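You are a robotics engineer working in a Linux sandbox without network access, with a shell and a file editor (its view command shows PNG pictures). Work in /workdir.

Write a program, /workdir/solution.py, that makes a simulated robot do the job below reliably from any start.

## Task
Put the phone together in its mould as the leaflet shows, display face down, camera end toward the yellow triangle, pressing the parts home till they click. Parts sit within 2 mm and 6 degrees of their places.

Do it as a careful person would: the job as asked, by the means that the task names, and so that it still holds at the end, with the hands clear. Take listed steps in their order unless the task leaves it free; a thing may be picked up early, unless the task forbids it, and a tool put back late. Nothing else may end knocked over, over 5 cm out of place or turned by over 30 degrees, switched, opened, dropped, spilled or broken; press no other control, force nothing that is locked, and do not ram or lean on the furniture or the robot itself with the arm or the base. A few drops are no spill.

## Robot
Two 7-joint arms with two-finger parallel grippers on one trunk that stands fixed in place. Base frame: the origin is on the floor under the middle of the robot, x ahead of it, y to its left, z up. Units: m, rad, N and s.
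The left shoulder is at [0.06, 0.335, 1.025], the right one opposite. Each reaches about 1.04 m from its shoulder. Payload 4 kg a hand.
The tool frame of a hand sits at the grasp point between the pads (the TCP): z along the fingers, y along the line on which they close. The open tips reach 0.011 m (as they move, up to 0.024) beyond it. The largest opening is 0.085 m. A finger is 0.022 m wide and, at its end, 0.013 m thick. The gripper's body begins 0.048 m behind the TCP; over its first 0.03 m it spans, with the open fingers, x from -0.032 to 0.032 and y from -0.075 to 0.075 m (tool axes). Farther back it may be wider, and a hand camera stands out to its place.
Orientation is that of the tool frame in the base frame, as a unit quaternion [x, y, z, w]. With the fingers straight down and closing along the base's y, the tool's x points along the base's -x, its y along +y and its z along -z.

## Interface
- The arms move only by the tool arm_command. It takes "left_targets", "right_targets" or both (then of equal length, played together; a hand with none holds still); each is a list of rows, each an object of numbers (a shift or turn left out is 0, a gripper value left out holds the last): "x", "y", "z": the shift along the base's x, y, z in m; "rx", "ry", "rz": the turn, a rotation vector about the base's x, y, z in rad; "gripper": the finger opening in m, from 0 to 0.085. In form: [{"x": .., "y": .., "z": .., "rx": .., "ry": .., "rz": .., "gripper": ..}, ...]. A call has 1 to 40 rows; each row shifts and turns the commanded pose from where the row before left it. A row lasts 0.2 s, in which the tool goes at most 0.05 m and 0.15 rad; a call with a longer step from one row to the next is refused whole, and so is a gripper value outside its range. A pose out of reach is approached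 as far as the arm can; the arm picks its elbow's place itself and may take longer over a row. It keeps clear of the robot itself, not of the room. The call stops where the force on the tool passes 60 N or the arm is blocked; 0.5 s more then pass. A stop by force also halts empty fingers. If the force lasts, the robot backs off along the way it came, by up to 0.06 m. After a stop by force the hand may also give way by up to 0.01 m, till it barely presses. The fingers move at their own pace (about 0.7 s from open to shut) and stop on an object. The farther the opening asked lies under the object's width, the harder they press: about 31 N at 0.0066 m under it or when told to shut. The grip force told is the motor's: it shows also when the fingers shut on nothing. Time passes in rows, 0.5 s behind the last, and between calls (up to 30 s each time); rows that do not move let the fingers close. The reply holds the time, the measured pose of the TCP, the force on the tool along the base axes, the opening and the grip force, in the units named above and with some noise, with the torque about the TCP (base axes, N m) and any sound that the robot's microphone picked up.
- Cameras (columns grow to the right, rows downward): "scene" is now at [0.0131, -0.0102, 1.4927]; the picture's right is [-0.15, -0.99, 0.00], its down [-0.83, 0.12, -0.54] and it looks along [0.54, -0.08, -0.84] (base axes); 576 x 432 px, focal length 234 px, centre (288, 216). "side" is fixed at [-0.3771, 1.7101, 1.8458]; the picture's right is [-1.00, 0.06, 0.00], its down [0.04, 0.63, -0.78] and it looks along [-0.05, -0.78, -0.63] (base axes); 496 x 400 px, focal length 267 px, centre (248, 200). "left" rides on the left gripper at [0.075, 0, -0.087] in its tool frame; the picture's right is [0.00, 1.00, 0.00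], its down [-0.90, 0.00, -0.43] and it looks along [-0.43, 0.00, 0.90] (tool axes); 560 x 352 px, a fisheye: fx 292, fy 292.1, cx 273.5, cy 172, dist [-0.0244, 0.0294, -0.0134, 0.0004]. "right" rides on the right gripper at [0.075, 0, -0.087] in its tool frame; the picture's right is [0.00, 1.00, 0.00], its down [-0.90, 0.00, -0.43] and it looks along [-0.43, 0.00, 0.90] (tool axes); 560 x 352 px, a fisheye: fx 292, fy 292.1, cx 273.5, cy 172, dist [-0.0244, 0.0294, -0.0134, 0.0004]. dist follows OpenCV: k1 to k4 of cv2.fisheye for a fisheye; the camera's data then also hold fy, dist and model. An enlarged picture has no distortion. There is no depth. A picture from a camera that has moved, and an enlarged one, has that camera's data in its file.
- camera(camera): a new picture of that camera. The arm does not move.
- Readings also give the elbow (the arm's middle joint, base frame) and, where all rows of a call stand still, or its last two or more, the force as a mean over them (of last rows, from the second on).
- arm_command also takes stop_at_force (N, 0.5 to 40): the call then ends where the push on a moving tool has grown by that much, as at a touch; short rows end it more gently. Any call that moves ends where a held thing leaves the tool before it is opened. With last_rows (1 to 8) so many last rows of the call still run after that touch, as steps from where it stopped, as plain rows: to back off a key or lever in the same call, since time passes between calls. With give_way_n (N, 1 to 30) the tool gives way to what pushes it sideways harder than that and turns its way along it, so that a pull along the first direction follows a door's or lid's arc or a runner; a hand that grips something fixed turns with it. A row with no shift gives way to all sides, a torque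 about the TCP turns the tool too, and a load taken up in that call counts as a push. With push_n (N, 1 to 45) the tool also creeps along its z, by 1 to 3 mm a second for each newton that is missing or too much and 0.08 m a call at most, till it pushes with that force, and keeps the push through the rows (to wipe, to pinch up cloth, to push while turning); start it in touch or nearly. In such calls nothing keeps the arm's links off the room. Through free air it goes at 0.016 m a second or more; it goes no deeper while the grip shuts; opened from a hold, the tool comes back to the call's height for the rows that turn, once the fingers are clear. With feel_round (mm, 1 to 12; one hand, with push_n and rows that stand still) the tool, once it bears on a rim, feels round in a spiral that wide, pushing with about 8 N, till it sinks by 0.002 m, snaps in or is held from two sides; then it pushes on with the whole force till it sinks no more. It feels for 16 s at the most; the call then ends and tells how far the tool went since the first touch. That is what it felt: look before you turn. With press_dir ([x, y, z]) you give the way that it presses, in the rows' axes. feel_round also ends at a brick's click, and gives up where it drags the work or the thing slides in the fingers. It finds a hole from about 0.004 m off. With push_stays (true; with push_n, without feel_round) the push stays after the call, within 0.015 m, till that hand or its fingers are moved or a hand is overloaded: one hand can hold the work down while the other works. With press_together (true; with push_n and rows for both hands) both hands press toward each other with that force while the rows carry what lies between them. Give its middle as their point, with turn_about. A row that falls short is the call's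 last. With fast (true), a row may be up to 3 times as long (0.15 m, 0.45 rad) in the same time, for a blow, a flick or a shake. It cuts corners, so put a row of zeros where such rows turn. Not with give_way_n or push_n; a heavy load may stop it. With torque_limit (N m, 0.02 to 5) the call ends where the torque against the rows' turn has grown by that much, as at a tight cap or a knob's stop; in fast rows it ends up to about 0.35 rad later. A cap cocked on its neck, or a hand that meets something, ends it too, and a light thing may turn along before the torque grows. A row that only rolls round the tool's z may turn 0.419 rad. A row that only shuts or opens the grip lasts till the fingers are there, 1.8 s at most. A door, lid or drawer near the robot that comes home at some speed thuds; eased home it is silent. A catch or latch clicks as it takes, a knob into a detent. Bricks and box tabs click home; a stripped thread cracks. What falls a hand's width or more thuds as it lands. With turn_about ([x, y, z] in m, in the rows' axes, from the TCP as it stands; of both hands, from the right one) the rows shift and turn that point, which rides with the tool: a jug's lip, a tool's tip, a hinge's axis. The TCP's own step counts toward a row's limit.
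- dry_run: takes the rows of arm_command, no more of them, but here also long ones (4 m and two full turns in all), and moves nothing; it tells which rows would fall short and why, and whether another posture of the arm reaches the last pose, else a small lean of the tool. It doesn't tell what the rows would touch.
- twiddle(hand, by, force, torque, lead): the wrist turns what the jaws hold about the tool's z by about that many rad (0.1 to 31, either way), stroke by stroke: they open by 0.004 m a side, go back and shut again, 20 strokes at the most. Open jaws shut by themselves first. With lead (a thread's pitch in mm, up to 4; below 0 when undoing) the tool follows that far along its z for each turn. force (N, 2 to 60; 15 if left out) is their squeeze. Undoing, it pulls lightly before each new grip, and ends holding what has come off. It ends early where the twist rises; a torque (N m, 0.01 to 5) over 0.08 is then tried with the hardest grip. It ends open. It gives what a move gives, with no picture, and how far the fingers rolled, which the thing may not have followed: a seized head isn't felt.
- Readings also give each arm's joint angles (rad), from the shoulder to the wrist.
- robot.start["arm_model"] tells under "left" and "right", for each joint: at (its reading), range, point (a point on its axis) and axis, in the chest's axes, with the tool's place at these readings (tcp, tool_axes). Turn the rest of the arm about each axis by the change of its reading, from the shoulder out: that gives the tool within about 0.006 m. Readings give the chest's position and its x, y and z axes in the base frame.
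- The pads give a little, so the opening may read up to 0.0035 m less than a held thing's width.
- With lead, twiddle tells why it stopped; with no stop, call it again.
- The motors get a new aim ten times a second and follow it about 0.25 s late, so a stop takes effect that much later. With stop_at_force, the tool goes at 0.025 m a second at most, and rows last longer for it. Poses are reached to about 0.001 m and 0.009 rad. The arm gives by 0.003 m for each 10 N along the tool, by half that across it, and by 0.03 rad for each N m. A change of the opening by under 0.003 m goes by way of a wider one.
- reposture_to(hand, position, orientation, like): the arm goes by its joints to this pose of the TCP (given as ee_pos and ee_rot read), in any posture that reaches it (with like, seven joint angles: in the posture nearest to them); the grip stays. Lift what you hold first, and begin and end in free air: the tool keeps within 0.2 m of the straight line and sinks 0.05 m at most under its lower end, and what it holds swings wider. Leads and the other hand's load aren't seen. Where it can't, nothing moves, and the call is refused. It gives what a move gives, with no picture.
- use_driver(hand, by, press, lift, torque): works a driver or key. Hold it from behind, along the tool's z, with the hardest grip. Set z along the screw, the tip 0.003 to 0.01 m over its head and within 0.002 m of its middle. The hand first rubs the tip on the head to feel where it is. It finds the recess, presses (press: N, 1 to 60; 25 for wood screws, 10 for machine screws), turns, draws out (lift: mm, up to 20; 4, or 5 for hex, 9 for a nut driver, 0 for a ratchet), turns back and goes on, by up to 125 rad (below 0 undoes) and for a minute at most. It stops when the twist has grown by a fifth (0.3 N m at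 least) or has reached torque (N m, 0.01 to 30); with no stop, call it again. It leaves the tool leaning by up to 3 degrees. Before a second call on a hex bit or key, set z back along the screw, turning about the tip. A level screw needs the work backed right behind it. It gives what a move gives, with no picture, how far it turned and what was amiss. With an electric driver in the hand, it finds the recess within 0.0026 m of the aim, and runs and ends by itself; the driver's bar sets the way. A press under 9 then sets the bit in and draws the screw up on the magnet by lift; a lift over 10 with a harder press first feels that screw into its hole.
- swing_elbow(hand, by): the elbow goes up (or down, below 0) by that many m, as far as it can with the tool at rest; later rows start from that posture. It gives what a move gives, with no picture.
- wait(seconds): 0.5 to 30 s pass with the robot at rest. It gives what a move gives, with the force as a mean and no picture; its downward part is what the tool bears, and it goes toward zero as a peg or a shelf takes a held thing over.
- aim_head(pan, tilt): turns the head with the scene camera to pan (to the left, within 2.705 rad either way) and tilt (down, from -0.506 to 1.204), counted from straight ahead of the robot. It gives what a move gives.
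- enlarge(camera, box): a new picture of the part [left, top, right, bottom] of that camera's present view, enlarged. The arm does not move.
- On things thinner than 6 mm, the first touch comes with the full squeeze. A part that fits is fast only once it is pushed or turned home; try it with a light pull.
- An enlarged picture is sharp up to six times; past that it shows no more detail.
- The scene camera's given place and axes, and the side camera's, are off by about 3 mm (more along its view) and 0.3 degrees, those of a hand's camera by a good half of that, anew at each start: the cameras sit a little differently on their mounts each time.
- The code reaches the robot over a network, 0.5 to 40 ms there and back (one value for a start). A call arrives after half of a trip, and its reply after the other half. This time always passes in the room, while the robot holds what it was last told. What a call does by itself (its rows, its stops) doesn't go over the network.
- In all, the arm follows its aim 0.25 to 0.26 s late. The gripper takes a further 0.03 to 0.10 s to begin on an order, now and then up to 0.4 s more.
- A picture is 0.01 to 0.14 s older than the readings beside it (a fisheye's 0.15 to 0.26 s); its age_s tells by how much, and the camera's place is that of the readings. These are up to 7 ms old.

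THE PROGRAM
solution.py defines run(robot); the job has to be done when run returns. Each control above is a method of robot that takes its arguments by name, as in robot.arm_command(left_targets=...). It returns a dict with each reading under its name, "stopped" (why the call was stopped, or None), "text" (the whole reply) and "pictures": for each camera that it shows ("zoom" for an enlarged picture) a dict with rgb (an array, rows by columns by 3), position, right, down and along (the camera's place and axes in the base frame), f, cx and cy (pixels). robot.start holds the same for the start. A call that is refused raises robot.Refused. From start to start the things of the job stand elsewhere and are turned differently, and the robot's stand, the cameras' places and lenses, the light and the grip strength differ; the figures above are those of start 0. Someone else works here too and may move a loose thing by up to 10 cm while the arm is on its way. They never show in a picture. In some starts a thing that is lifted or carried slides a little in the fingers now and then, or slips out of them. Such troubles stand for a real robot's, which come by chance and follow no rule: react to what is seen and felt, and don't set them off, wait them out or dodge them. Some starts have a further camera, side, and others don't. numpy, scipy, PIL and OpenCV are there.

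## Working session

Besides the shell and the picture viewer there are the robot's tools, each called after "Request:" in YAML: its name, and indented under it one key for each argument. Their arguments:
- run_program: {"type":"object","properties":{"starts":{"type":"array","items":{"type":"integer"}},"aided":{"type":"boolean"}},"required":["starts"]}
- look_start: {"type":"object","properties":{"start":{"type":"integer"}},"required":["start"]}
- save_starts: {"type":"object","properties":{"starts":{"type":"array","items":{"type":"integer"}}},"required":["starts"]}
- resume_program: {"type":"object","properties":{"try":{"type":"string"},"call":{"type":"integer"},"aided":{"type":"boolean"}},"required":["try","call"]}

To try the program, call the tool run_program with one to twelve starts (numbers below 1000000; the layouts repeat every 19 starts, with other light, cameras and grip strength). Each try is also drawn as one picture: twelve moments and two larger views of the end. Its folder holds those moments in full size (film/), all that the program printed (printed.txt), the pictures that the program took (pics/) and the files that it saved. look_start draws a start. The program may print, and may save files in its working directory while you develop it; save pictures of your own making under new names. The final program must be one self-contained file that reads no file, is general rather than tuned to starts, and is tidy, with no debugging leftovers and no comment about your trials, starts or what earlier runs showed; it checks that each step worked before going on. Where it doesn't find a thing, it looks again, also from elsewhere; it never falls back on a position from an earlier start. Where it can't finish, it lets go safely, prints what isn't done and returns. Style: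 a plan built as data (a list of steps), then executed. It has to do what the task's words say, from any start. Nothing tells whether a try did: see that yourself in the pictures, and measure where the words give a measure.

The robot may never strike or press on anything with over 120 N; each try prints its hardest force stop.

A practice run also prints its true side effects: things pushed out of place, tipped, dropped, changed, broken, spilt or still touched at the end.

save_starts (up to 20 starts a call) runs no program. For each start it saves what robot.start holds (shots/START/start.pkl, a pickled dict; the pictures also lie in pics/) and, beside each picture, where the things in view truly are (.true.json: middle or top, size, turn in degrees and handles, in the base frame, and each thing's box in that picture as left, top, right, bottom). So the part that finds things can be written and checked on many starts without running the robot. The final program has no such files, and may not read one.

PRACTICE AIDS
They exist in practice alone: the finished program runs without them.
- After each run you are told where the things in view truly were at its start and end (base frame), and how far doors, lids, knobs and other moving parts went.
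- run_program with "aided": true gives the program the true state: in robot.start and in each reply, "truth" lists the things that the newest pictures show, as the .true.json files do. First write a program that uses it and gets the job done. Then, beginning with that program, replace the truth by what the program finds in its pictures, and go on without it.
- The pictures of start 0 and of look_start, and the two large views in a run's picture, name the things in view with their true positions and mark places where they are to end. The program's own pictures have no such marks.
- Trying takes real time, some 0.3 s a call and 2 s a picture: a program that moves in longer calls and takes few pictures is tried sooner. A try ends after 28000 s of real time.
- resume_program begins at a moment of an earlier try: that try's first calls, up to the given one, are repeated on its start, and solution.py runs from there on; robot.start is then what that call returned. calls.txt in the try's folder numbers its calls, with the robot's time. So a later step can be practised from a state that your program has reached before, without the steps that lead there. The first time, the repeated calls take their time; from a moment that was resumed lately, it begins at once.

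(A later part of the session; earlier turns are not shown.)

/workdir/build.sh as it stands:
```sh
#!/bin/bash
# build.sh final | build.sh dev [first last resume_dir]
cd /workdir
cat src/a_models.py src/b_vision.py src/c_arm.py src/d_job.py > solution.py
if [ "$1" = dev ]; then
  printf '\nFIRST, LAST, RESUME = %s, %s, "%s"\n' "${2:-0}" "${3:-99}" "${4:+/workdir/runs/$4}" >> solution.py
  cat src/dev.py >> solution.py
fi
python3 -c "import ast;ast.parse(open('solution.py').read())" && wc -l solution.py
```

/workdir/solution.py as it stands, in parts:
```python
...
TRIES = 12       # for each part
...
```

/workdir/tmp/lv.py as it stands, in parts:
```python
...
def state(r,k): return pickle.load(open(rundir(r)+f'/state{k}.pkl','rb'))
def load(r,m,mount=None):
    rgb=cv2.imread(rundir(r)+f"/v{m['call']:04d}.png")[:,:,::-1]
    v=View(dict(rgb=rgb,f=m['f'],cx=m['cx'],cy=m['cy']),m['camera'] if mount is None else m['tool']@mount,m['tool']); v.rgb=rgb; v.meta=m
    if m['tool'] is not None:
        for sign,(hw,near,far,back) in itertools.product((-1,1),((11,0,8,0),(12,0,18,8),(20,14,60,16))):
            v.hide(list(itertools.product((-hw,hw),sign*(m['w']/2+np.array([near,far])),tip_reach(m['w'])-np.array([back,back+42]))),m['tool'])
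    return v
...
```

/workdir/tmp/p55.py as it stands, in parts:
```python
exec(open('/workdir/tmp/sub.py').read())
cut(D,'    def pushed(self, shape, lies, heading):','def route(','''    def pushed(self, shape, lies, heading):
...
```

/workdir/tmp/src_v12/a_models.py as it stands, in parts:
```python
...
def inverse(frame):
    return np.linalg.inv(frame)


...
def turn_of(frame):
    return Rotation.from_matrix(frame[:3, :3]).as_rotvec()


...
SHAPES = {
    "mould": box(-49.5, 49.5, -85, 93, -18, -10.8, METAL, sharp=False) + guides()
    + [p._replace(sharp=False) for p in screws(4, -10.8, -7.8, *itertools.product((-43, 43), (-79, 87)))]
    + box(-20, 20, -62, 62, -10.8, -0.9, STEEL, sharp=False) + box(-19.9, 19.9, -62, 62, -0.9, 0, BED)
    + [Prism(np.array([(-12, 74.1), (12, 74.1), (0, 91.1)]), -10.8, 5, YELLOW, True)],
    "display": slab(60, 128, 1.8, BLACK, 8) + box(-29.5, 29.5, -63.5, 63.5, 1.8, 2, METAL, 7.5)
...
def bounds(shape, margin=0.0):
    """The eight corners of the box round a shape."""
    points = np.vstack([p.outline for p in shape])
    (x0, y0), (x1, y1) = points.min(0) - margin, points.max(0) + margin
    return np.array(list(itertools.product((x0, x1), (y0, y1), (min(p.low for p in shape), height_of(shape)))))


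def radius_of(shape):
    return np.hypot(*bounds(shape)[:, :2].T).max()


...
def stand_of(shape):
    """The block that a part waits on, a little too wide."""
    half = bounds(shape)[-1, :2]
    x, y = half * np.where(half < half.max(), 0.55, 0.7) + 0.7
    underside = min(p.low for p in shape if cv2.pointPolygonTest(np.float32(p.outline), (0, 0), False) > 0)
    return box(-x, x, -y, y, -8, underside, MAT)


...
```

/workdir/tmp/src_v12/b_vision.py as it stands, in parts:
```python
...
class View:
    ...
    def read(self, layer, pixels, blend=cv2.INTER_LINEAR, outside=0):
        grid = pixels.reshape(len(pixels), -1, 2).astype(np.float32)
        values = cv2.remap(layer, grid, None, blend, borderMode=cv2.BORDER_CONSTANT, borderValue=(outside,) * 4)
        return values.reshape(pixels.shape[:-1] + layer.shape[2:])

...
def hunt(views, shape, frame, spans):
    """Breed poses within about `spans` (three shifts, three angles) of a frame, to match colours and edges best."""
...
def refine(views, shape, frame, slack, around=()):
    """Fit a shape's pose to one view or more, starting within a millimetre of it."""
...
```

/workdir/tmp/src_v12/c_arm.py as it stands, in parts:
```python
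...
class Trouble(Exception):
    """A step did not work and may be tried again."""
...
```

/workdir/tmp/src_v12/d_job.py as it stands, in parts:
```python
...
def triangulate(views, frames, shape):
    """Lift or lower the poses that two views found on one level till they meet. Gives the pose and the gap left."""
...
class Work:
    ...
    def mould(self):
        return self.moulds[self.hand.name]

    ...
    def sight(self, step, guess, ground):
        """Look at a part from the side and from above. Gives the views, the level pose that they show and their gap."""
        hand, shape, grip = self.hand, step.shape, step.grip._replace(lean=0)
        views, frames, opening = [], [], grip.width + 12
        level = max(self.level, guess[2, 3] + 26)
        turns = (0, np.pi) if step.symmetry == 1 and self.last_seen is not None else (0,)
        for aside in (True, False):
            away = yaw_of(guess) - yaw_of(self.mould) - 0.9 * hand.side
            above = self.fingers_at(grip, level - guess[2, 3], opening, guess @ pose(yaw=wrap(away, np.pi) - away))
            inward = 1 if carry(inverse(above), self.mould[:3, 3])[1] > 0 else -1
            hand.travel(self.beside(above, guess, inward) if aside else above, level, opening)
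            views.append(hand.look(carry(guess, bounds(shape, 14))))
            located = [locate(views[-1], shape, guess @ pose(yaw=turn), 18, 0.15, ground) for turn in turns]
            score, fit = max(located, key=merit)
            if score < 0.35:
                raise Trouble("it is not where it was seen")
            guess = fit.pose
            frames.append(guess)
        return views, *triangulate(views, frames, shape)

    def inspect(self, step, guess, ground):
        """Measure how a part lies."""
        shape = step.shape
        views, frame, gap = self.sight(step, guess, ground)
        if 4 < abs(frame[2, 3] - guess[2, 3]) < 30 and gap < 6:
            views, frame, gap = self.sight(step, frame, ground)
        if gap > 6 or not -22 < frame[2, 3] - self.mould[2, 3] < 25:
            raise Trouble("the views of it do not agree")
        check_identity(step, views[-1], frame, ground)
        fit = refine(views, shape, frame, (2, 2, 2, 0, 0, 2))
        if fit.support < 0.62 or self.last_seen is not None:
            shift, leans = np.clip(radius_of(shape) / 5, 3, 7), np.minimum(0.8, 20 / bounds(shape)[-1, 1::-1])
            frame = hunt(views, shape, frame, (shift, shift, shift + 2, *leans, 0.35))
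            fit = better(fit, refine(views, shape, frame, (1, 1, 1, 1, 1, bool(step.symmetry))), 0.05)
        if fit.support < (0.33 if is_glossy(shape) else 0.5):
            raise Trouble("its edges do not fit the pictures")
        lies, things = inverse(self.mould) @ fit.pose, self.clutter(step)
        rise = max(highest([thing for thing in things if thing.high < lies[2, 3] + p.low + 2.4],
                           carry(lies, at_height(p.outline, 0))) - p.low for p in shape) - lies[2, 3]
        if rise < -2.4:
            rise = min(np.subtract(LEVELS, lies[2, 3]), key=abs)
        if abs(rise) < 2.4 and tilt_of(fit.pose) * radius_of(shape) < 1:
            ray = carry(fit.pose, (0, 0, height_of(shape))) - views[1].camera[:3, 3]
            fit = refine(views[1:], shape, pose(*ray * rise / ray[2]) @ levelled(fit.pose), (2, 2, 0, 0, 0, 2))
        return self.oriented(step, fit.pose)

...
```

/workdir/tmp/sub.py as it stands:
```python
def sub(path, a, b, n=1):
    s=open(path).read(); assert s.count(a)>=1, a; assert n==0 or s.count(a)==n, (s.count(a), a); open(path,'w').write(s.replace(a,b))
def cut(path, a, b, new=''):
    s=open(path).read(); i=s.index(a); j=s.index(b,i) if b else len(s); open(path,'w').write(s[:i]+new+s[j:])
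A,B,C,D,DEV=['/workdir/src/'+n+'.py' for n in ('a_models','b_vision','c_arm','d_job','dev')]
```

```bash
cd /workdir && cat > tmp/p56.py <<'EOF'
exec(open('/workdir/tmp/sub.py').read())
sub(A,'''    x, y = half * np.where(half < half.max(), 0.55, 0.7) + 0.7
''','''    x, y = np.maximum(half * np.where(half < half.max(), 0.55, 0.7), half - 14) + 0.7
''')
sub(D,'''            if score < 0.35:
                raise Trouble("it is not where it was seen")''','''            if score < (0.25 if aside else 0.35):
                raise Trouble("it is not where it was seen")''')
sub(D,'''        shape = step.shape
        views, frame, gap = self.sight(step, guess, ground)
        if 4 < abs(frame[2, 3] - guess[2, 3]) < 30 and gap < 6:
            views, frame, gap = self.sight(step, frame, ground)
        if gap > 6 or not -22 < frame[2, 3] - self.mould[2, 3] < 25:
''','''        shape, leeway = step.shape, max(radius_of(step.shape) / 5, 4)
        views, frame, gap = self.sight(step, guess, ground)
        if leeway < abs(frame[2, 3] - guess[2, 3]) < 30 and gap < leeway + 2:
            views, frame, gap = self.sight(step, frame, ground)
        if gap > leeway + 2 or not -22 < frame[2, 3] - self.mould[2, 3] < 25:
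''')
EOF
python3 tmp/p56.py; cat tmp/t25.py; grep -n -E "ov[0-9]+ locate display|tri z|SEEN|^display|inspect" runs/053_start0/log.txt | sed -n '/ov90 /,$p' | grep -vE " -?17[0-9]\.| -?1[0-9][0-9]\.[0-9]+\] moved" | cut -c1-130 | head -120; python3 - <<'EOF'
import pickle
V=pickle.load(open('/workdir/runs/053_start0/views.pkl','rb'))
print([(m['call'],len(m['fits'])) for m in V if m['call']>220])
EOF
```

```text
exec(open('/workdir/tmp/lv.py').read())
CASES={'051_start37':[806,824,850,868,909,923,937,972,986,1000],'051_start35':[223,251,321,349],'036_start15':[181,979],'043_start23':[491,712,1853,2269],'048_start0':[225],'048_start2':[982],'050_start0':[253],'050_start2':[575,608,723],'051_start36':[1174,1185]}
only=sys.argv[1:]; ims=[]
for run,calls in CASES.items():
    V=views(run); order=sorted(V); g=glob.glob(rundir(run)+'/state*.pkl'); M=pickle.load(open(g[0],'rb'))['moulds'] if g else dict(left=np.eye(4),right=np.eye(4))
    for c in calls:
        if only and str(c) not in only: continue
        m=V[c]; fs=[f for f in m['fits'] if f[0]=='inspect']; name,frame=fs[0][1],fs[0][2]; shape=SHAPES[name]
        vs=[load(run,V[order[order.index(c)-1]]),load(run,m)]; t=time.time(); r=radius_of(shape)
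        leans=np.minimum(0.8,20/bounds(shape)[-1,1::-1]); sh=min(r/5,7)
        f=hunt(vs,shape,frame,(sh,sh,sh+2,*leans,0.35)); t1=time.time()-t
        f2=sweep(vs,shape,f,(0.8,0.8,0.8,1.4,1.4,0.7)); fit=refine(vs,shape,f2,(1,1,1,1,1,1)); f0=refine(vs,shape,f,(1,1,1,1,1,1)); d=inverse(M[m['hand']])@fit.pose
        print(run,c,name,f'old {max(x[4] for x in fs):.2f} new {fit.support:.2f} nosweep {f0.support:.2f}',d[:3,3],np.degrees(turn_of(d)).round(1),f'{t1:.1f}s {time.time()-t:.1f}s',flush=True)
        ims+=[(v,shape,fit.pose) for v in vs]
if only:
    out=[cv2.resize(overlay(v,s,f),(400,400)) for v,s,f in ims]
    while len(out)%4: out.append(out[0]*0)
    cv2.imwrite('/workdir/tmp/m.png',np.vstack([np.hstack(out[i:i+4]) for i in range(0,len(out),4)]))
231:    ov90 locate display s=0.29 at [-45.75 -25.83  -5.  ] deg [ 0.   -0.   -2.29] moved [-0.35  0.14 -0.  ]
235:    ov92 locate display s=0.27 at [-40.97 -23.67  -5.  ] deg [ 0.   -0.   -0.68] moved [-0.05  0.53 -0.  ]
239:      tri z 3.7 gap 1.4
240:    ov94 locate display s=0.13 at [-40.43 -30.08   3.66] deg [ 0.   -0.   -6.98] moved [ 0.26  0.09 -0.  ]
244:display: it is not where it was seen
246:    ov96 locate display s=0.29 at [-45.78 -25.62  -5.  ] deg [ 0.   -0.   -2.31] moved [-0.38  0.34 -0.  ]
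250:    ov98 locate display s=0.27 at [-41.28 -23.83  -5.  ] deg [ 0.   -0.   -0.63] moved [-0.06  0.18 -0.  ]
254:      tri z 3.0 gap 1.5
255:    ov100 locate display s=0.12 at [-41.13 -29.43   2.96] deg [ 0.   -0.   -5.86] moved [ 0.22  0.42 -0.  ]
259:display: it is not where it was seen
260:    ov102 locate display s=0.12 at [  20.53 -131.19   -5.  ] deg [ 0.   -0.   90.13] moved [ 0.08 -0.5   0.  ]
262:    ov103 locate display s=0.12 at [  20.51 -131.2    -5.  ] deg [  0.     0.   -89.89] moved [-0.08  0.48 -0.  ]
264:display: it is not where it was seen
267:    ov104 locate display s=0.30 at [-45.26 -25.37  -5.  ] deg [ 0.    0.   -2.17] moved [-0.28  0.23  0.  ]
271:    ov106 locate display s=0.25 at [-40.93 -23.67  -5.  ] deg [ 0.   -0.   -0.71] moved [-0.21  0.09 -0.  ]
275:      tri z 3.2 gap 1.6
276:    ov108 locate display s=0.12 at [-41.19 -29.62   3.22] deg [ 0.   -0.   -6.06] moved [ 0.12  0.6  -0.  ]
280:display: it is not where it was seen
282:    ov110 locate display s=0.12 at [  25.87 -131.13   -5.  ] deg [  0.     0.   -89.98] moved [-0.13  0.23 -0.  ]
284:    ov111 locate display s=0.12 at [  25.89 -131.12   -5.  ] deg [ 0.   -0.   90.03] moved [ 0.13 -0.26  0.  ]
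286:display: it is not where it was seen
287:    ov112 locate display s=0.29 at [-45.52 -25.46  -5.  ] deg [ 0.   -0.   -2.26] moved [-0.13  0.51 -0.  ]
291:    ov114 locate display s=0.27 at [-40.92 -23.84  -5.  ] deg [ 0.   -0.   -0.72] moved [ 0.04  0.01 -0.  ]
295:      tri z 3.5 gap 1.8
296:    ov116 locate display s=0.12 at [-40.92 -30.78   3.46] deg [ 0.    0.   -6.85] moved [ 0.45 -0.23 -0.  ]
300:display: it is not where it was seen
303:    ov118 locate display s=0.28 at [-45.88 -25.62  -5.  ] deg [ 0.   -0.   -2.43] moved [-0.12  0.23 -0.  ]
307:    ov120 locate display s=0.27 at [-40.91 -23.68  -5.  ] deg [ 0.   -0.   -0.67] moved [ 0.15  0.31 -0.  ]
311:      tri z 3.6 gap 1.8
312:    ov122 locate display s=0.11 at [-41.36 -30.48   3.58] deg [ 0.    0.   -6.18] moved [ 0.07  0.05 -0.  ]
316:display: it is not where it was seen
317:    ov124 locate display s=0.02 at [  10.11 -121.41   -5.  ] deg [  0.     0.   -81.28] moved [ 0.06  0.32 -0.  ]
319:    ov125 locate display s=0.01 at [  19.31 -121.06   -5.  ] deg [ 0.   -0.   99.29] moved [ 0.28 -0.24 -0.  ]
321:display: it is not where it was seen
322:    ov126 locate display s=0.27 at [-88.17 100.04  -5.  ] deg [0.   0.   0.73] moved [-0.    0.13  0.  ]
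326:    ov128 locate display s=0.11 at [-92.    96.71  -5.  ] deg [ 0.   -0.    0.57] moved [-1.18  0.38 -0.  ]
330:      tri z -15.3 gap 0.2
331:    ov130 locate display s=0.29 at [-90.24  96.42 -15.29] deg [0.   0.   0.78] moved [-0.16 -0.41  0.  ]
335:    ov132 locate display s=0.12 at [-90.09 106.11 -15.29] deg [0.   0.   0.24] moved [ 0.19  0.34 -0.  ]
339:      tri z -0.7 gap 5.4
340:    ov134 locate display s=0.04 at [-91.36  91.91  -0.67] deg [ 0.    0.   -4.56] moved [ 0.55 -0.83 -0.  ]
346:    ov137 inspect display s=0.04 at [-90.07  98.42   0.31] deg [ 0.   -0.    0.71] moved [-0.16  0.7   0.97]
347:    ov138 inspect display s=0.22 at [-90.33  99.92 -13.72] deg [-1.02  4.28  0.71] moved [-0.35 -0.12  0.68]
348:display: its edges do not fit the pictures
351:    ov139 locate display s=0.28 at [-43.23 -25.89  -5.  ] deg [-0.   -0.   -3.87] moved [ 0.19  0.15 -0.  ]
355:    ov141 locate display s=0.26 at [-41.64 -23.78  -5.  ] deg [-0.   -0.   -1.16] moved [-0.3   0.51 -0.  ]
359:      tri z -0.2 gap 0.5
360:    ov143 locate display s=0.18 at [-42.   -26.92  -0.24] deg [-0.   -0.   -5.54] moved [ 0.27  0.24 -0.  ]
364:    ov145 locate display s=0.17 at [-41.26 -29.03  -0.24] deg [-0.   -0.   -0.14] moved [-0.05 -0.24  0.  ]
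368:      tri z -1.6 gap 2.1
369:    ov147 locate display s=0.14 at [-41.37 -27.92  -1.61] deg [-0.   -0.   -0.26] moved [-0.23  0.34 -0.  ]
375:    ov150 inspect display s=0.12 at [-41.34 -27.76  -1.93] deg [-0.   -0.   -0.23] moved [-0.21  0.5  -0.32]
376:    ov151 inspect display s=0.73 at [-41.66 -24.93   1.32] deg [ -6.6  -16.51  -0.12] moved [-0.04  0.17 -0.02]
378:  SEEN [(array([-41., -26.,   3.]), -89.0, 17)]
383:display: it slipped out of the fingers
385:    ov152 locate display s=0.29 at [-46.49 -31.64  -5.  ] deg [-0.    0.   -2.01] moved [-1.04 -0.15  0.  ]
389:    ov154 locate display s=0.21 at [-41.72 -29.61  -5.  ] deg [-0.    0.   -0.31] moved [ 0.17  0.47 -0.  ]
393:      tri z 3.3 gap 1.5
394:    ov156 locate display s=0.12 at [-41.92 -35.94   3.35] deg [-0.  -0.  -5.9] moved [ 0.12  0.81 -0.  ]
398:display: it is not where it was seen
400:    ov158 locate display s=0.28 at [-44.21 -32.26  -5.  ] deg [-0.   -0.   -4.07] moved [ 0.06  0.11 -0.  ]
404:    ov160 locate display s=0.24 at [-41.56 -29.38  -5.  ] deg [-0.   -0.   -0.06] moved [-0.04  0.23 -0.  ]
408:      tri z 1.9 gap 0.5
409:    ov162 locate display s=0.16 at [-41.72 -33.4    1.86] deg [-0.   -0.   -6.25] moved [ 0.21  0.59 -0.  ]
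413:display: it is not where it was seen
414:    ov164 locate display s=0.14 at [   9.28 -131.18   -5.  ] deg [ -0.    -0.   -90.06] moved [-0.08 -0.15 -0.  ]
416:    ov165 locate display s=0.14 at [   9.28 -131.17   -5.  ] deg [-0.    0.   89.94] moved [-0.02  0.38 -0.  ]
418:    ov166 locate display s=0.03 at [  -7.96 -142.89   -5.  ] deg [ -0.    -0.   -97.74] moved [ 0.59 -0.32  0.  ]
420:    ov167 locate display s=0.04 at [   5.9  -119.26   -5.  ] deg [-0.    0.   96.56] moved [ 0.65 -0.41 -0.  ]
422:display: it is not where it was seen
425:    ov168 locate display s=0.23 at [-44.11 -32.58  -5.  ] deg [-0.   -0.   -4.35] moved [ 0.18 -0.19 -0.  ]
429:    ov170 locate display s=0.22 at [-41.54 -29.81  -5.  ] deg [-0.   -0.   -0.28] moved [-0.12  0.12 -0.  ]
431:    ov171 locate display s=0.07 at [-40.6  -49.55  -5.  ] deg [  0.   0. 180.] moved [-0.21  0.15 -0.  ]
433:      tri z 1.1 gap 0.3
434:    ov172 locate display s=0.20 at [-41.09 -34.82   1.11] deg [-0.   -0.   -3.34] moved [ 0.17  0.49 -0.  ]
438:display: it is not where it was seen
440:    ov174 locate display s=0.23 at [-44.03 -32.5   -5.  ] deg [-0.   -0.   -4.86] moved [ 0.25  0.29 -0.  ]
444:    ov176 locate display s=0.23 at [-41.58 -29.22  -5.  ] deg [-0.   -0.   -0.33] moved [ 0.14  0.23 -0.  ]
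448:      tri z 1.6 gap 0.9
449:    ov178 locate display s=0.15 at [-41.84 -33.04   1.59] deg [-0.   -0.   -6.13] moved [ 0.1   0.33 -0.  ]
453:display: it is not where it was seen
454:    ov180 locate display s=0.30 at [-88.45  92.49  -5.  ] deg [-0.   -0.    0.68] moved [-0.02  0.01 -0.  ]
458:    ov182 locate display s=0.13 at [-92.07  95.35  -5.  ] deg [-0.    0.    0.69] moved [-0.14 -0.11  0.  ]
462:      tri z -6.3 gap 4.6
463:    ov184 locate display s=0.05 at [-89.78  95.35  -6.34] deg [-0.   -0.   -2.02] moved [0.08 0.03 0.  ]
469:    ov187 inspect display s=0.07 at [-92.17  95.07  -4.56] deg [-0.   -0.    0.69] moved [-0.1  -1.07  1.79]
470:    ov188 inspect display s=0.27 at [-89.61 101.69 -17.67] deg [-0.74 -3.63  0.71] moved [-0.01 -0.16  0.39]
471:display: its edges do not fit the pictures
474:    ov189 locate display s=0.30 at [-46.57 -34.48  -5.  ] deg [-0.   -0.   -2.08] moved [-0.4  -0.25 -0.  ]
478:    ov191 locate display s=0.25 at [-41.48 -29.02  -5.  ] deg [-0.   -0.   -0.09] moved [-0.13  0.14 -0.  ]
482:      tri z 6.9 gap 0.6
483:    ov193 locate display s=0.09 at [-40.39 -37.6    6.87] deg [-0.   -0.   -7.29] moved [ 0.27  0.45 -0.  ]
487:display: it is not where it was seen
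488:    ov195 locate display s=0.01 at [ 180.13 -136.22   -5.  ] deg [ -0.   -0.  -93.3] moved [-0.01 -0.17 -0.  ]
490:    ov196 locate display s=0.12 at [ 180.24 -133.33   -5.  ] deg [-0.    0.   90.04] moved [ 1.69  0.18 -0.  ]
492:    ov197 locate display s=0.05 at [ 164.15 -145.22   -5.  ] deg [-0.    0.   88.61] moved [-0.3  -0.78 -0.  ]
494:    ov198 locate display s=0.03 at [ 164.44 -144.74   -5.  ] deg [ -0.    -0.   -91.73] moved [0.21 1.05 0.  ]
496:      tri z -56.3 gap 2.4
497:display: the views of it do not agree
498:    ov199 locate display s=0.04 at [  11.33 -120.85   -5.  ] deg [ -0.    -0.   -80.48] moved [-0.14  0.51  0.  ]
500:    ov200 locate display s=0.03 at [  12.23 -121.27   -5.  ] deg [-0.   0.  99.5] moved [ 0.29  0.52 -0.  ]
502:display: it is not where it was seen
505:    ov201 locate display s=0.28 at [-46.64 -32.03  -5.  ] deg [ 0.   -0.   -2.25] moved [-0.96  0.06 -0.  ]
509:    ov203 locate display s=0.24 at [-41.04 -30.11  -5.  ] deg [ 0.  -0.  -0.3] moved [-0.02  0.31  0.  ]
513:      tri z 4.1 gap 2.2
514:    ov205 locate display s=0.19 at [-39.94 -35.7    4.1 ] deg [ 0.   -0.   -3.54] moved [ 0.26  0.78 -0.  ]
518:display: it is not where it was seen
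519:    ov207 locate display s=0.01 at [  20.59 -121.29   -5.  ] deg [  0.     0.   -99.02] moved [-0.01 -0.4  -0.  ]
521:    ov208 locate display s=0.02 at [  23.19 -121.55   -5.  ] deg [ 0.   -0.   81.52] moved [-0.14 -0.36  0.  ]
523:display: it is not where it was seen
524:    ov209 locate display s=0.30 at [-87.99  92.11  -5.  ] deg [0.   0.   0.88] moved [ 0.16 -0.59  0.  ]
528:    ov211 locate display s=0.06 at [-89.65  94.3   -5.  ] deg [ 0.    0.   -2.11] moved [0.2  0.34 0.  ]
532:display: it is not where it was seen
534:  SEEN [(array([-41., -32.,   3.]), -89.0, 18)]
539:    ov213 locate display s=0.00 at [-172.1   -84.32   -5.  ] deg [ 0.    0.   -6.09] moved [ 0.24 -0.   -0.  ]
541:display: it is not where it was seen
544:    ov214 locate display s=0.03 at [-255.42   21.93   -5.  ] deg [ 0.    0.   -3.72] moved [-0.1  0.  -0. ]
548:    ov216 locate display s=0.03 at [-258.29    4.44   -5.  ] deg [ 0.    0.   -2.88] moved [-0.61 -0.34  0.  ]
552:      tri z -33.9 gap 11.8
553:display: the views of it do not agree
[(226, 0), (229, 2), (233, 2), (237, 2), (240, 2), (244, 2), (248, 2), (251, 2), (255, 0), (258, 2), (262, 2), (266, 2), (269, 2), (272, 2), (276, 2), (280, 2), (284, 0), (287, 0), (290, 0), (293, 0), (296, 0), (299, 0), (302, 2), (306, 2), (310, 2), (313, 2), (316, 2), (320, 2), (323, 2), (327, 7), (332, 0), (335, 0), (338, 0), (341, 0), (344, 0), (347, 0), (350, 2), (354, 2), (357, 2), (361, 7), (376, 0), (379, 2), (383, 2), (387, 2), (390, 2), (394, 2), (397, 2), (400, 2), (404, 2), (408, 0), (411, 2), (415, 2), (418, 2), (421, 2), (425, 2), (429, 2), (432, 2), (436, 7), (440, 0), (443, 0), (446, 0), (449, 0), (452, 0), (455, 0), (458, 2), (462, 2), (466, 2), (469, 2), (473, 2), (476, 2), (481, 0), (484, 0), (487, 0), (490, 0), (493, 0), (496, 0),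 (499, 2), (503, 2), (507, 2), (510, 2), (513, 2), (517, 2), (520, 1), (524, 0), (527, 2), (531, 2), (534, 2), (538, 0), (541, 2), (544, 2), (548, 2), (551, 2), (555, 2), (559, 0), (562, 0), (565, 0), (568, 0), (571, 0), (574, 0), (577, 2), (581, 2), (585, 2), (588, 2), (592, 7), (595, 2), (600, 0), (603, 0), (606, 0), (609, 0), (612, 0), (615, 0), (618, 2), (622, 2), (626, 2), (629, 2), (633, 2), (636, 2), (644, 1), (648, 0), (651, 2), (655, 2), (658, 2), (662, 0), (665, 2), (668, 2), (672, 2), (676, 0), (679, 0), (682, 0), (685, 0), (688, 0), (691, 0), (694, 2), (698, 2), (702, 2), (705, 2), (709, 2), (712, 2), (716, 7), (719, 2), (724, 0), (727, 0), (730, 0), (733, 0), (736, 0), (739, 0), (742, 2), (746, 2), (750, 2), (753, 2), (756, 2), (760, 2)]
```

```bash
cd /workdir && sed -n 376,384p runs/053_start0/log.txt | cut -c1-330; cat > tmp/t30.py <<'EOF'
exec(open('/workdir/tmp/lv.py').read())
r='053_start0'; V=views(r); M=state(r,0)['moulds']['left']; shape=SHAPES['display']
for a,b in ((229,233),(258,262),(302,306),(350,354),(379,383),(411,415),(425,429),(458,462),(499,503),(527,531)):
    vs=[load(r,V[a]),load(r,V[b])]; fr=[max(V[c]['fits'],key=lambda f:f[4])[3] for c in (a,b)]
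    f,gap=triangulate(vs,fr,shape); t=time.time()
    leans=np.minimum(0.8,20/bounds(shape)[-1,1::-1]); g=hunt(vs,shape,f,(7,7,9,*leans,0.35)); fit=refine(vs,shape,g,(1,1,1,1,1,1)); d=inverse(M)@fit.pose
    print(a,(inverse(M)@f)[:3,3],f'gap {gap:.1f} s {fit.support:.2f}',d[:3,3],np.degrees(turn_of(d)).round(1),f'{time.time()-t:.0f}s',flush=True)
EOF
python3 tmp/t30.py
```

```text
    ov151 inspect display s=0.73 at [-41.66 -24.93   1.32] deg [ -6.6  -16.51  -0.12] moved [-0.04  0.17 -0.02]
  [361] find(139): FOUND roll 0.0 spin 0.0 [-41.66 -24.93   1.32] [ -6.6  -16.51  -0.12]
  SEEN [(array([-41., -26.,   3.]), -89.0, 17)]
  [361] ways(0): WAYS 2.3 b4.4 x [ -1.88 -49.83  -5.85  58.53   0.     5.  ] tilt 0.00 | 2.2 b4.6 x [ -1.93 -52.95  -5.51  58.43   0.     5.  ] tilt 0.00 | 2.2 b4.6 x [ -1.99 -56.07  -5.14  58.32   0.     5.  ] tilt 0.00
  [366] settle(2): 0.0 miss [ 0.14  0.27 -0.05] [-2.  2. -1.] tips [-42.52 -74.92  -2.22] w=63.2 gf=0.1 F=[-0.2 -0.4  0.7]
  [367] grip(1): tips [-42.76 -74.78  -3.19] w=58.8 gf=11.7 F=[-1.1 -0.3  1.6]
  [369] arm_command ['stopped in row 5 (right hand): the held thing left the tool; the commanded pose is now the measured one']
display: it slipped out of the fingers
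    likeliest [(0.56, (-42, -32)), (0.5, (-42, -32)), (0.49, (-42, -32)), (0.43, (-42, -32)), (0.37, (-42, -32))] 1s
229 [-41.53 -28.59   3.66] gap 1.4 s 0.75 [-41.07 -25.37   1.58] [ -6.8 -16.4  -0. ] 1s
258 [-41.37 -28.33   3.22] gap 1.6 s 0.77 [-41.11 -25.4    1.6 ] [ -6.8 -16.4  -0.1] 1s
302 [-41.45 -28.65   3.58] gap 1.8 s 0.77 [-41.2  -25.56   1.77] [ -6.8 -16.3  -0.1] 1s
350 [-42.02 -26.7   -0.38] gap 0.5 s 0.81 [-41.54 -25.35   1.2 ] [ -6.8 -16.6   0.2] 1s
379 [-42.47 -34.63   3.2 ] gap 1.5 s 0.73 [-41.81 -31.09   1.33] [ -6.4 -17.5   0.5] 1s
411 [-42.08 -33.58   0.97] gap 0.3 s 0.70 [-41.61 -31.62   2.25] [ -6.9 -17.7   0.8] 1s
425 [-40.18 -34.21   6.2 ] gap 2.7 s 0.74 [-41.72 -31.51   2.07] [ -7.  -17.8   0.7] 1s
458 [-42.55 -36.35   6.72] gap 0.6 s 0.80 [-41.69 -31.43   1.82] [ -6.8 -17.6   0.6] 1s
499 [-41.54 -35.26   4.1 ] gap 2.2 s 0.79 [-41.24 -31.77   2.16] [ -6.8 -17.4   0.2] 1s
527 [-258.     16.49  -33.9 ] gap 11.8 s 0.22 [-254.88   11.85  -30.94] [  0.9 -37.3   0.5] 1s
```

```bash
cd /workdir && ./build.sh dev && cat tmp/e17.py >> solution.py && cat >> solution.py <<'EOF'
BUILD = (0, 2); TRIES = 7
CASES = [[('display',-140,-62,24,0,0),('display',-100,-55,24,0.02,0),('display',-25,-15,24,0,0),('display',-42,-25,24,0.03,0)],
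         [('back',62,-20,24,0.02,0),('back',85,-28,24,0,0),('back',30,-10,24,0,0),('back',48,-15,24,0,0)]]
EOF
```

```text
1825 solution.py
```

Request:
run_program:
  starts: [0,2]
  aided: true

```text
start 0: the program ran to its end; ended at 626 s after 458 calls; force stops 0; side effects: none; picture: runs/054_start0/film.png
truly, at the start (base frame, m): cleaned display middle [0.438, 0.174, 0.754], turned -89.0 degrees; earpiece middle [0.421, -0.223, 0.755], turned -89.0 degrees; selfie camera middle [0.469, -0.222, 0.755], turned -89.0 degrees; vibration motor middle [0.517, -0.221, 0.755], turned -89.0 degrees; middle frame middle [0.439, 0.084, 0.755], turned -89.0 degrees; main board middle [0.548, 0.175, 0.754], turned -89.0 degrees; board cover middle [0.549, 0.085, 0.754], turned -89.0 degrees; small battery middle [0.622, 0.176, 0.755], turned -89.0 degrees; link cable middle [0.623, 0.086, 0.755], turned -89.0 degrees; phone back middle [0.463, -0.132, 0.756], turned -89.0 degrees; charging board middle [0.583, -0.116, 0.755], turned -89.0 degrees; main camera middle [0.584, -0.174, 0.755], turned -89.0 degrees; wide camera middle [0.585, -0.232, 0.755], turned -89.0 degrees; loudspeaker middle [0.647, -0.115, 0.755], turned -89.0 degrees; port cover middle [0.648, -0.173, 0.755], turned -89.0 degrees; lens cover middle [0.649, -0.231, 0.754], turned -89.0 degrees
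truly, at the end (base frame, m): cleaned display middle [0.437, 0.173, 0.754], turned -89.0 degrees; earpiece middle [0.421, -0.223, 0.755], turned -89.0 degrees; selfie camera middle [0.469, -0.222, 0.755], turned -89.0 degrees; vibration motor middle [0.517, -0.221, 0.755], turned -89.0 degrees; middle frame middle [0.439, 0.084, 0.755], turned -89.0 degrees; main board middle [0.548, 0.175, 0.754], turned -89.0 degrees; board cover middle [0.549, 0.085, 0.754], turned -89.0 degrees; small battery middle [0.622, 0.176, 0.755], turned -89.0 degrees; link cable middle [0.623, 0.086, 0.755], turned -89.0 degrees; phone back middle [0.463, -0.132, 0.756], turned -89.0 degrees; charging board middle [0.583, -0.116, 0.755], turned -89.0 degrees; main camera middle [0.584, -0.174, 0.755], turned -89.0 degrees; wide camera middle [0.585, -0.232, 0.755], turned -89.0 degrees; loudspeaker middle [0.647, -0.115, 0.755], turned -89.0 degrees; port cover middle [0.648, -0.173, 0.755], turned -89.0 degrees; lens cover middle [0.649, -0.231, 0.754], turned -89.0 degrees
display: it slipped out of the fingers
R display OK 123 0 (16) 0 (14) 0 (14) 0 (0)
R display OK 37 0 (0)
R display OK 39 0 (3)
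R display OK 64 0 (8) 0 (0)
== done display calls 64 real 117s

start 2: the program ran to its end; ended at 860 s after 614 calls; force stops 0; side effects: none; picture: runs/054_start2/film.png
truly, at the start (base frame, m): cleaned display middle [0.508, 0.195, 0.754], turned -87.0 degrees; earpiece middle [0.473, -0.221, 0.755], turned -93.0 degrees; selfie camera middle [0.521, -0.223, 0.755], turned -93.0 degrees; middle frame middle [0.512, 0.105, 0.755], turned -87.0 degrees; main board middle [0.618, 0.2, 0.754], turned -87.0 degrees; board cover middle [0.622, 0.11, 0.754], turned -87.0 degrees; small battery middle [0.692, 0.203, 0.755], turned -87.0 degrees; link cable middle [0.696, 0.113, 0.755], turned -87.0 degrees; phone back middle [0.521, -0.133, 0.756], turned -93.0 degrees; charging board middle [0.641, -0.125, 0.755], turned -93.0 degrees; main camera middle [0.639, -0.183, 0.755], turned -93.0 degrees; port cover middle [0.702, -0.186, 0.755], turned -93.0 degrees; lens cover middle [0.7, -0.244, 0.754], turned -93.0 degrees; spacer sleeve middle [0.465, 0.29, 0.762], turned -90.0 degrees; large parts board middle [0.588, 0.153, 0.748], turned -87.0 degrees; spacer sleeve middle [0.541, 0.29, 0.762], turned -90.0 degrees
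truly, at the end (base frame, m): cleaned display middle [0.555, -0.015, 0.759], turned -90.0 degrees; earpiece middle [0.455, -0.235, 0.755], turned -87.0 degrees; selfie camera middle [0.503, -0.233, 0.755], turned -88.0 degrees; vibration motor middle [0.551, -0.231, 0.755], turned -87.0 degrees; middle frame middle [0.555, -0.015, 0.762], turned -90.0 degrees; main board middle [0.618, 0.2, 0.754], turned -87.0 degrees; board cover middle [0.622, 0.11, 0.754], turned -87.0 degrees; small battery middle [0.692, 0.203, 0.755], turned -87.0 degrees; link cable middle [0.696, 0.113, 0.755], turned -87.0 degrees; phone back middle [0.519, -0.134, 0.757], turned -90.0 degrees; charging board middle [0.615, -0.127, 0.755], turned -88.0 degrees; main camera middle [0.616, -0.185, 0.755], turned -88.0 degrees; wide camera middle [0.619, -0.242, 0.755], turned -88.0 degrees; loudspeaker middle [0.679, -0.125, 0.755], turned -88.0 degrees; port cover middle [0.68, -0.182, 0.755], turned -88.0 degrees; lens cover middle [0.683, -0.239, 0.754], turned -88.0 degrees
truly, parts that move: press lid turns from 0 (shut) to 105 (open) degrees: -0 at the start, -0 to -0 on the way, -0 at the end
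R back OK 63 0 (18) 0 (0)
back: it slipped out of the fingers
R back OK 79 0 (19) 0 (19) 0 (7)
back: the fingers met something on the way down
back: it slipped out of the fingers
back: it slipped out of the fingers
R back OK 143 0 (28) 0 (24) 0 (24) 0 (23) 0 (23) 0 (6)
R back OK 33 0 (20)
== done back calls 33 real 62s
```

```bash
cd /workdir && grep -E "^==|FOUND|^[a-zA-Z]|MAKE|SEEN|slide|settle|grip\(|stopped|PUT" runs/054_start2/log.txt | sed -n '/sabotage/,$p' | cut -c1-170 | head -90; awk '{ if (match($0,/F=\[[^]]*\]/)) { s=substr($0,RSTART+3,RLENGTH-4); n=split(s,a," "); if (a[1]*a[1]+a[2]*a[2]>9) print } }' runs/054_start2/trace.txt | cut -c1-130 | tail -30
```

```text
== sabotage back
  [206] find(9): FOUND roll 0.0 spin 0.0 [117.87 -34.26  -5.  ] [-0.   -0.   -2.37]
  [214] settle(5): 0.0 miss [-0.17  0.27 -0.31] [ 4. -2.  4.] tips [118.14 -34.08  -0.63] w=67.9 gf=0.1 F=[-0.5  0.7  0.4]
  [215] grip(1): tips [117.66 -34.07  -2.56] w=60.1 gf=18.0 F=[-0.2 -0.4  0.2]
  [221] grip(1): tips [ 61.63 -21.13  30.54] w=64.5 gf=0.1 F=[ 0.8  0.  -0.5]
== 14 back (call 222)
  [233] find(11): FOUND roll 0.0 spin 0.0 [ 60.52 -22.2   -3.69] [-0.36 18.2   1.53]
  SEEN [(array([ 62., -22.,   0.]), -88.0, 18)]
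  [240] settle(4): 0.0 miss [ 0.33 -0.11  0.35] [-2.  1. -6.] tips [58.28 46.43 -0.72] w=62.6 gf=0.1 F=[ 0.1  0.3 -0.2]
  [241] grip(1): tips [57.63 46.52 -1.18] w=58.9 gf=22.2 F=[-0.1 -0.9  1.5]
  [251] settle(1): 0.0 miss [-0.39  0.2  -0.35] [ 2. -5.  1.] tips [120.88  35.24  -1.64] w=58.9 gf=21.3 F=[-0.1 -1.1  0. ]
  [252] grip(1): tips [120.8   35.35  -0.58] w=62.5 gf=0.0 F=[ 0.   0.3 -0.3]
  [253] put_back(8): PUT BACK
  [264] find(11): FOUND roll 0.0 spin 0.0 [116.97 -33.75  -5.  ] [-0.   -0.   -2.42]
  SEEN [(array([117., -34.,  -2.]), -93.0, 0)]
  [271] settle(4): 0.0 miss [-0.13 -0.04 -0.11] [-2.  2.  1.] tips [116.94 -33.61  -0.57] w=68.8 gf=0.0 F=[ 0.3 -0.1 -0.5]
  [272] grip(1): tips [116.93 -33.61  -2.99] w=60.0 gf=18.0 F=[ 0.7 -0.8 -0.4]
  [283] settle(2): 0.0 miss [ 0.07 -0.03 -0.  ] [-0. -2. -3.] tips [117.87 -34.55  -2.19] w=60.0 gf=17.0 F=[-0.5 -0.2  0. ]
  [284] grip(1): tips [117.87 -34.65  -1.35] w=63.4 gf=0.1 F=[-0.5 -0.8 -0.6]
  [285] put_back(9): PUT BACK
== done back calls 63 real 118s
R back OK 63 0 (18) 0 (0)
== sabotage back
  [293] find(8): FOUND roll 0.0 spin 0.0 [117.64 -34.8   -5.  ] [-0.   -0.   -2.21]
  [302] settle(6): 0.0 miss [-0.06 -0.14  0.09] [-4.  0. -1.] tips [117.5  -34.75  -0.91] w=68.3 gf=0.1 F=[-0.9 -0.1 -0.1]
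  [303] grip(1): tips [117.59 -34.65  -3.03] w=59.8 gf=17.2 F=[ 0.3 -1.  -0.2]
  [310] grip(1): tips [ 84.9  -28.19  27.71] w=64.4 gf=0.0 F=[ 0.3  0.6 -0.2]
== 14 back (call 311)
  [322] find(11): FOUND roll 0.0 spin 0.0 [ 85.75 -29.86  -8.48] [  0.08 -18.97   1.38]
  SEEN [(array([ 85., -30.,  -5.]), -89.0, 19)]
  [332] settle(7): 0.0 miss [ 0.29 -0.24  0.01] [6. 0. 0.] tips [ 86.1  -99.16 -12.5 ] w=62.4 gf=0.0 F=[-0.2 -0.6  0.6]
  [333] grip(1): tips [ 86.16 -98.54 -11.86] w=54.2 gf=5.1 F=[-1.  -0.8  4.3]
  [335] arm_command ['stopped in row 2 (right hand): the held thing left the tool; the commanded pose is now the measured one']
back: it slipped out of the fingers
  [349] find(11): FOUND roll 0.0 spin 0.0 [ 83.36 -27.75  -8.84] [  0.18 -18.9    1.4 ]
  SEEN [(array([ 82., -28.,  -5.]), -89.0, 19)]
  [352] grip(1): tips [83.34 46.88  6.55] w=0.0 gf=29.7 F=[ 0.   0.6 -0.2]
  [354] settle(2): 0.0 miss [-0.46 -0.25 -0.06] [ 3.  3. -0.] tips [83.11 47.51  5.35] w=0.0 gf=29.9 F=[0.2 0.7 0. ]
  [358] settle(3): 0.0 miss [ 0.34 -0.25 -0.26] [-1. -1. -2.] tips [83.11 46.71 -2.45] w=0.0 gf=29.9 F=[-0.3 -0.5  0. ]
  [360] make_room(11): MAKE ROOM True
  [371] find(11): FOUND roll 0.0 spin 0.0 [136.46 -93.59  -3.14] [ 7.12 -2.32 44.18]
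  SEEN [(array([136., -94.,   0.]), -46.0, 7)]
  [377] settle(3): 0.0 miss [-0.12  0.16  0.16] [-4.  6. -3.] tips [136.65 -93.86  -0.25] w=64.3 gf=0.0 F=[0.1 0.8 0.2]
  [378] grip(1): tips [136.64 -93.82  -1.32] w=60.0 gf=17.8 F=[ 0.4  0.1 -0.1]
  [387] arm_command ['stopped in row 6 (right hand): the force on the tool changed by as much as was asked; the commanded pose now l']
  [388] settle(1): 3.7 miss [-0.2  -0.28 -3.68] [ 4. -5. -0.] tips [117.15 -35.11   1.31] w=60.0 gf=17.8 F=[-0.1  0.   4.1]
  [389] grip(1): tips [117.06 -35.06   0.1 ] w=63.6 gf=0.1 F=[ 0.4  0.  -0.1]
  [390] put_back(8): PUT BACK
== done back calls 79 real 214s
R back OK 79 0 (19) 0 (19) 0 (7)
== sabotage back
  [398] find(8): FOUND roll 0.0 spin 0.0 [117.19 -34.57  -4.81] [-5.96 -0.22 -1.25]
  [401] settle(1): 0.0 miss [ 0.66 -0.03  0.06] [-4. -0. -2.] tips [117.15 -34.88   5.9 ] w=65.5 gf=0.1 F=[-0.7  0.6 -0.6]
  [404] settle(2): 0.0 miss [-0.04  0.07 -0.14] [-4. -0.  0.] tips [117.25 -34.18  -1.3 ] w=65.5 gf=0.1 F=[ 0.4 -0.7 -1.1]
  [405] grip(1): tips [117.15 -34.36  -2.56] w=60.1 gf=17.8 F=[-0.7  0.4 -0.5]
  [411] grip(1): tips [ 29.93 -10.15  30.19] w=64.3 gf=0.0 F=[-0.5  0.4  0.6]
== 14 back (call 412)
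  [423] find(11): FOUND roll 0.0 spin 0.0 [ 48.54 -10.15  -3.66] [ 1.18 27.85 -5.01]
  SEEN [(array([ 51., -11.,  -1.]), -95.0, 28)]
  [426] grip(1): tips [55.57 69.91 14.55] w=0.0 gf=29.9 F=[ 0.4 -0.3  0.6]
  [426] settle(0): 0.0 miss [ 0.13 -0.17 -0.18] [-7. -1. -3.] tips [55.57 69.91 14.55] w=0.0 gf=29.9 F=[ 0.4 -0.3  0.6]
  [428] settle(1): 0.0 miss [0.04 0.38 0.02] [3. 3. 1.] tips [56.11 70.    6.35] w=0.0 gf=30.1 F=[-0.7 -0.5 -0.7]
  [430] make_room(7): MAKE ROOM True
  [441] find(11): FOUND roll 0.0 spin 0.0 [ 56.27 -88.86  -7.38] [ -35.95    1.43 -175.54]
  SEEN [(array([ 57., -89.,  -3.]), -90.0, 24)]
  [445] settle(2): 0.0 miss [-0.    0.07 -0.08] [-4.  2. -2.] tips [  58.02 -118.93  -10.17] w=63.3 gf=0.1 F=[0.  0.3 0.1]
  [446] arm_command ['stopped in row 2 (right hand): the force on the tool changed by as much as was asked; the commanded pose now l']
  [447] settle(1): 4.3 miss [ 0.14 -0.19 -4.26] [-2. -0.  0.] tips [  57.76 -119.07  -13.15] w=63.8 gf=2.0 F=[-2.5 -0.2  5.6]
back: the fingers met something on the way down
  [461] find(11): FOUND roll 0.0 spin 0.0 [ 55.37 -88.21  -6.11] [ -37.19   -0.61 -176.02]
  SEEN [(array([ 57., -89.,  -3.]), -90.0, 24)]
  [464] settle(1): 0.0 miss [-0.23  0.14  0.27] [-4.  0. -6.] tips [  57.02 -126.97   -8.95] w=63.0 gf=0.1 F=[ 0.1 -0.3  0. ]
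  [465] arm_command ['stopped in row 2 (right hand): the force on the tool changed by as much as was asked; the commanded pose now l']
  [468] settle(3): 4.1 miss [-0.1   0.12 -4.09] [0. 4. 2.] tips [  57.   -127.09  -13.25] w=63.8 gf=1.0 F=[0.7 0.9 4.6]
  [469] grip(1): tips [  58.8  -126.71  -12.63] w=55.8 gf=10.6 F=[-1.  -3.6 11.9]
  [470] arm_command ['stopped in row 2 (right hand): the held thing left the tool; the commanded pose is now the measured one']
back: it slipped out of the fingers
  [484] find(11): FOUND roll 0.0 spin 0.0 [ 57.75 -88.61  -6.31] [-0.07 23.42  1.93]
  SEEN [(array([ 59., -89.,  -3.]), -88.0, 23)]
  [487] arm_command ['stopped in row 2 (right hand): the force on the tool changed by as much as was asked; the commanded pose now l']
  [488] settle(1): 4.1 miss [-0.38  0.25 -4.12] [ 4.  4. -1.] tips [  60.36 -118.19  -13.3 ] w=63.6 gf=1.4 F=[-0.2 -0.6  6.4]
  [489] grip(1): tips [  60.37 -117.84  -13.06] w=56.6 gf=9.7 F=[-1.5 -0.8 11. ]
  [491] arm_command ['stopped in row 3 (right hand): the held thing left the tool; the commanded pose is now the measured one']
back: it slipped out of the fingers
  [505] find(11): FOUND roll 0.0 spin 0.0 [ 59.02 -88.42  -6.2 ] [-0.8  23.41  2.25]
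  SEEN [(array([ 60., -88.,  -3.]), -88.0, 23)]
  [508] arm_command ['stopped in row 3 (right hand): the force on the tool changed by as much as was asked; the commanded pose now l']
  [510] settle(2): 3.1 miss [ 0.17  0.02 -3.1 ] [ 0.  6. -2.] tips [  61.11 -105.11   -5.97] w=63.4 gf=1.3 F=[ 1.8 -0.9  5.6]
  [511] grip(1): tips [  62.39 -104.95   -6.1 ] w=57.2 gf=13.6 F=[-0.4 -1.8  8. ]
  [520] arm_command ['stopped in row 4 (right hand): the force on the tool changed by as much as was asked; the commanded pose now l']
22 touch_bed l tips [552.25 -17.14 757.82] w=0.0 gf=28.7 F=[-3.   0.2  9. ] hd 0.0 q [ 0.42  0.99 -0.39  1.21  0.38  1.01  2.29]
64 bear r tips [558.4  -15.9  757.72] w=0.1 gf=29.6 F=[-2.5 -2.   8.7] hd 0.2 q [ 0.23  1.05 -0.7   1.26  0.69  1.07  2.14]
65 touch_bed r tips [558.4  -15.9  757.72] w=0.1 gf=28.8 F=[-2.4 -2.   9.7] hd 0.2 q [ 0.23  1.05 -0.7   1.26  0.69  1.07  2.14]
122 settle l tips [ 0.2  -0.02 -0.46] w=60.2 gf=17.6 F=[3.6 0.7 0.2] hd -0.3 q [ 0.41  1.01 -0.41  1.19  0.41  1.02  2.28]
125 settle l tips [-0.06  0.03 -0.56] w=60.2 gf=17.2 F=[4.5 0.3 0. ] hd -0.2 q [ 0.41  1.01 -0.41  1.21  0.41  1.01  2.28]
126 look l tips [-0.06  0.07 -0.56] w=60.2 gf=17.3 F=[ 3.4  0.7 -0.1] hd -0.3 q [ 0.41  1.01 -0.41  1.21  0.41  1.01  2.28]
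128 settle l tips [-0.02 -0.12 -0.86] w=60.2 gf=17.6 F=[ 5.1 -0.6  0. ] hd -0.3 q [ 0.41  1.01 -0.42  1.2   0.41  1.02  2.28]
129 look l tips [ 0.01 -0.05 -0.76] w=60.2 gf=17.6 F=[ 5.4 -0.1  0.9] hd -0.3 q [ 0.41  1.01 -0.42  1.2   0.41  1.01  2.28]
469 grip r tips [  58.8  -126.71  -12.63] w=55.8 gf=10.6 F=[-1.  -3.6 11.9] hd -179.9 q [ 0.72  0.73  0.16  1.84 -0.18  0.59 -0.45
522 settle r tips [122.75 -50.13   1.69] w=54.2 gf=3.8 F=[-0.7 -3.   6.8] hd 8.1 q [ 1.54  1.25  1.17  2.37  0.62 -0.62  1.64]
525 settle r tips [122.58 -50.09   1.74] w=54.2 gf=3.0 F=[-1.4 -3.7  4.8] hd 8.2 q [ 1.54  1.24  1.17  2.37  0.63 -0.61  1.64]
```

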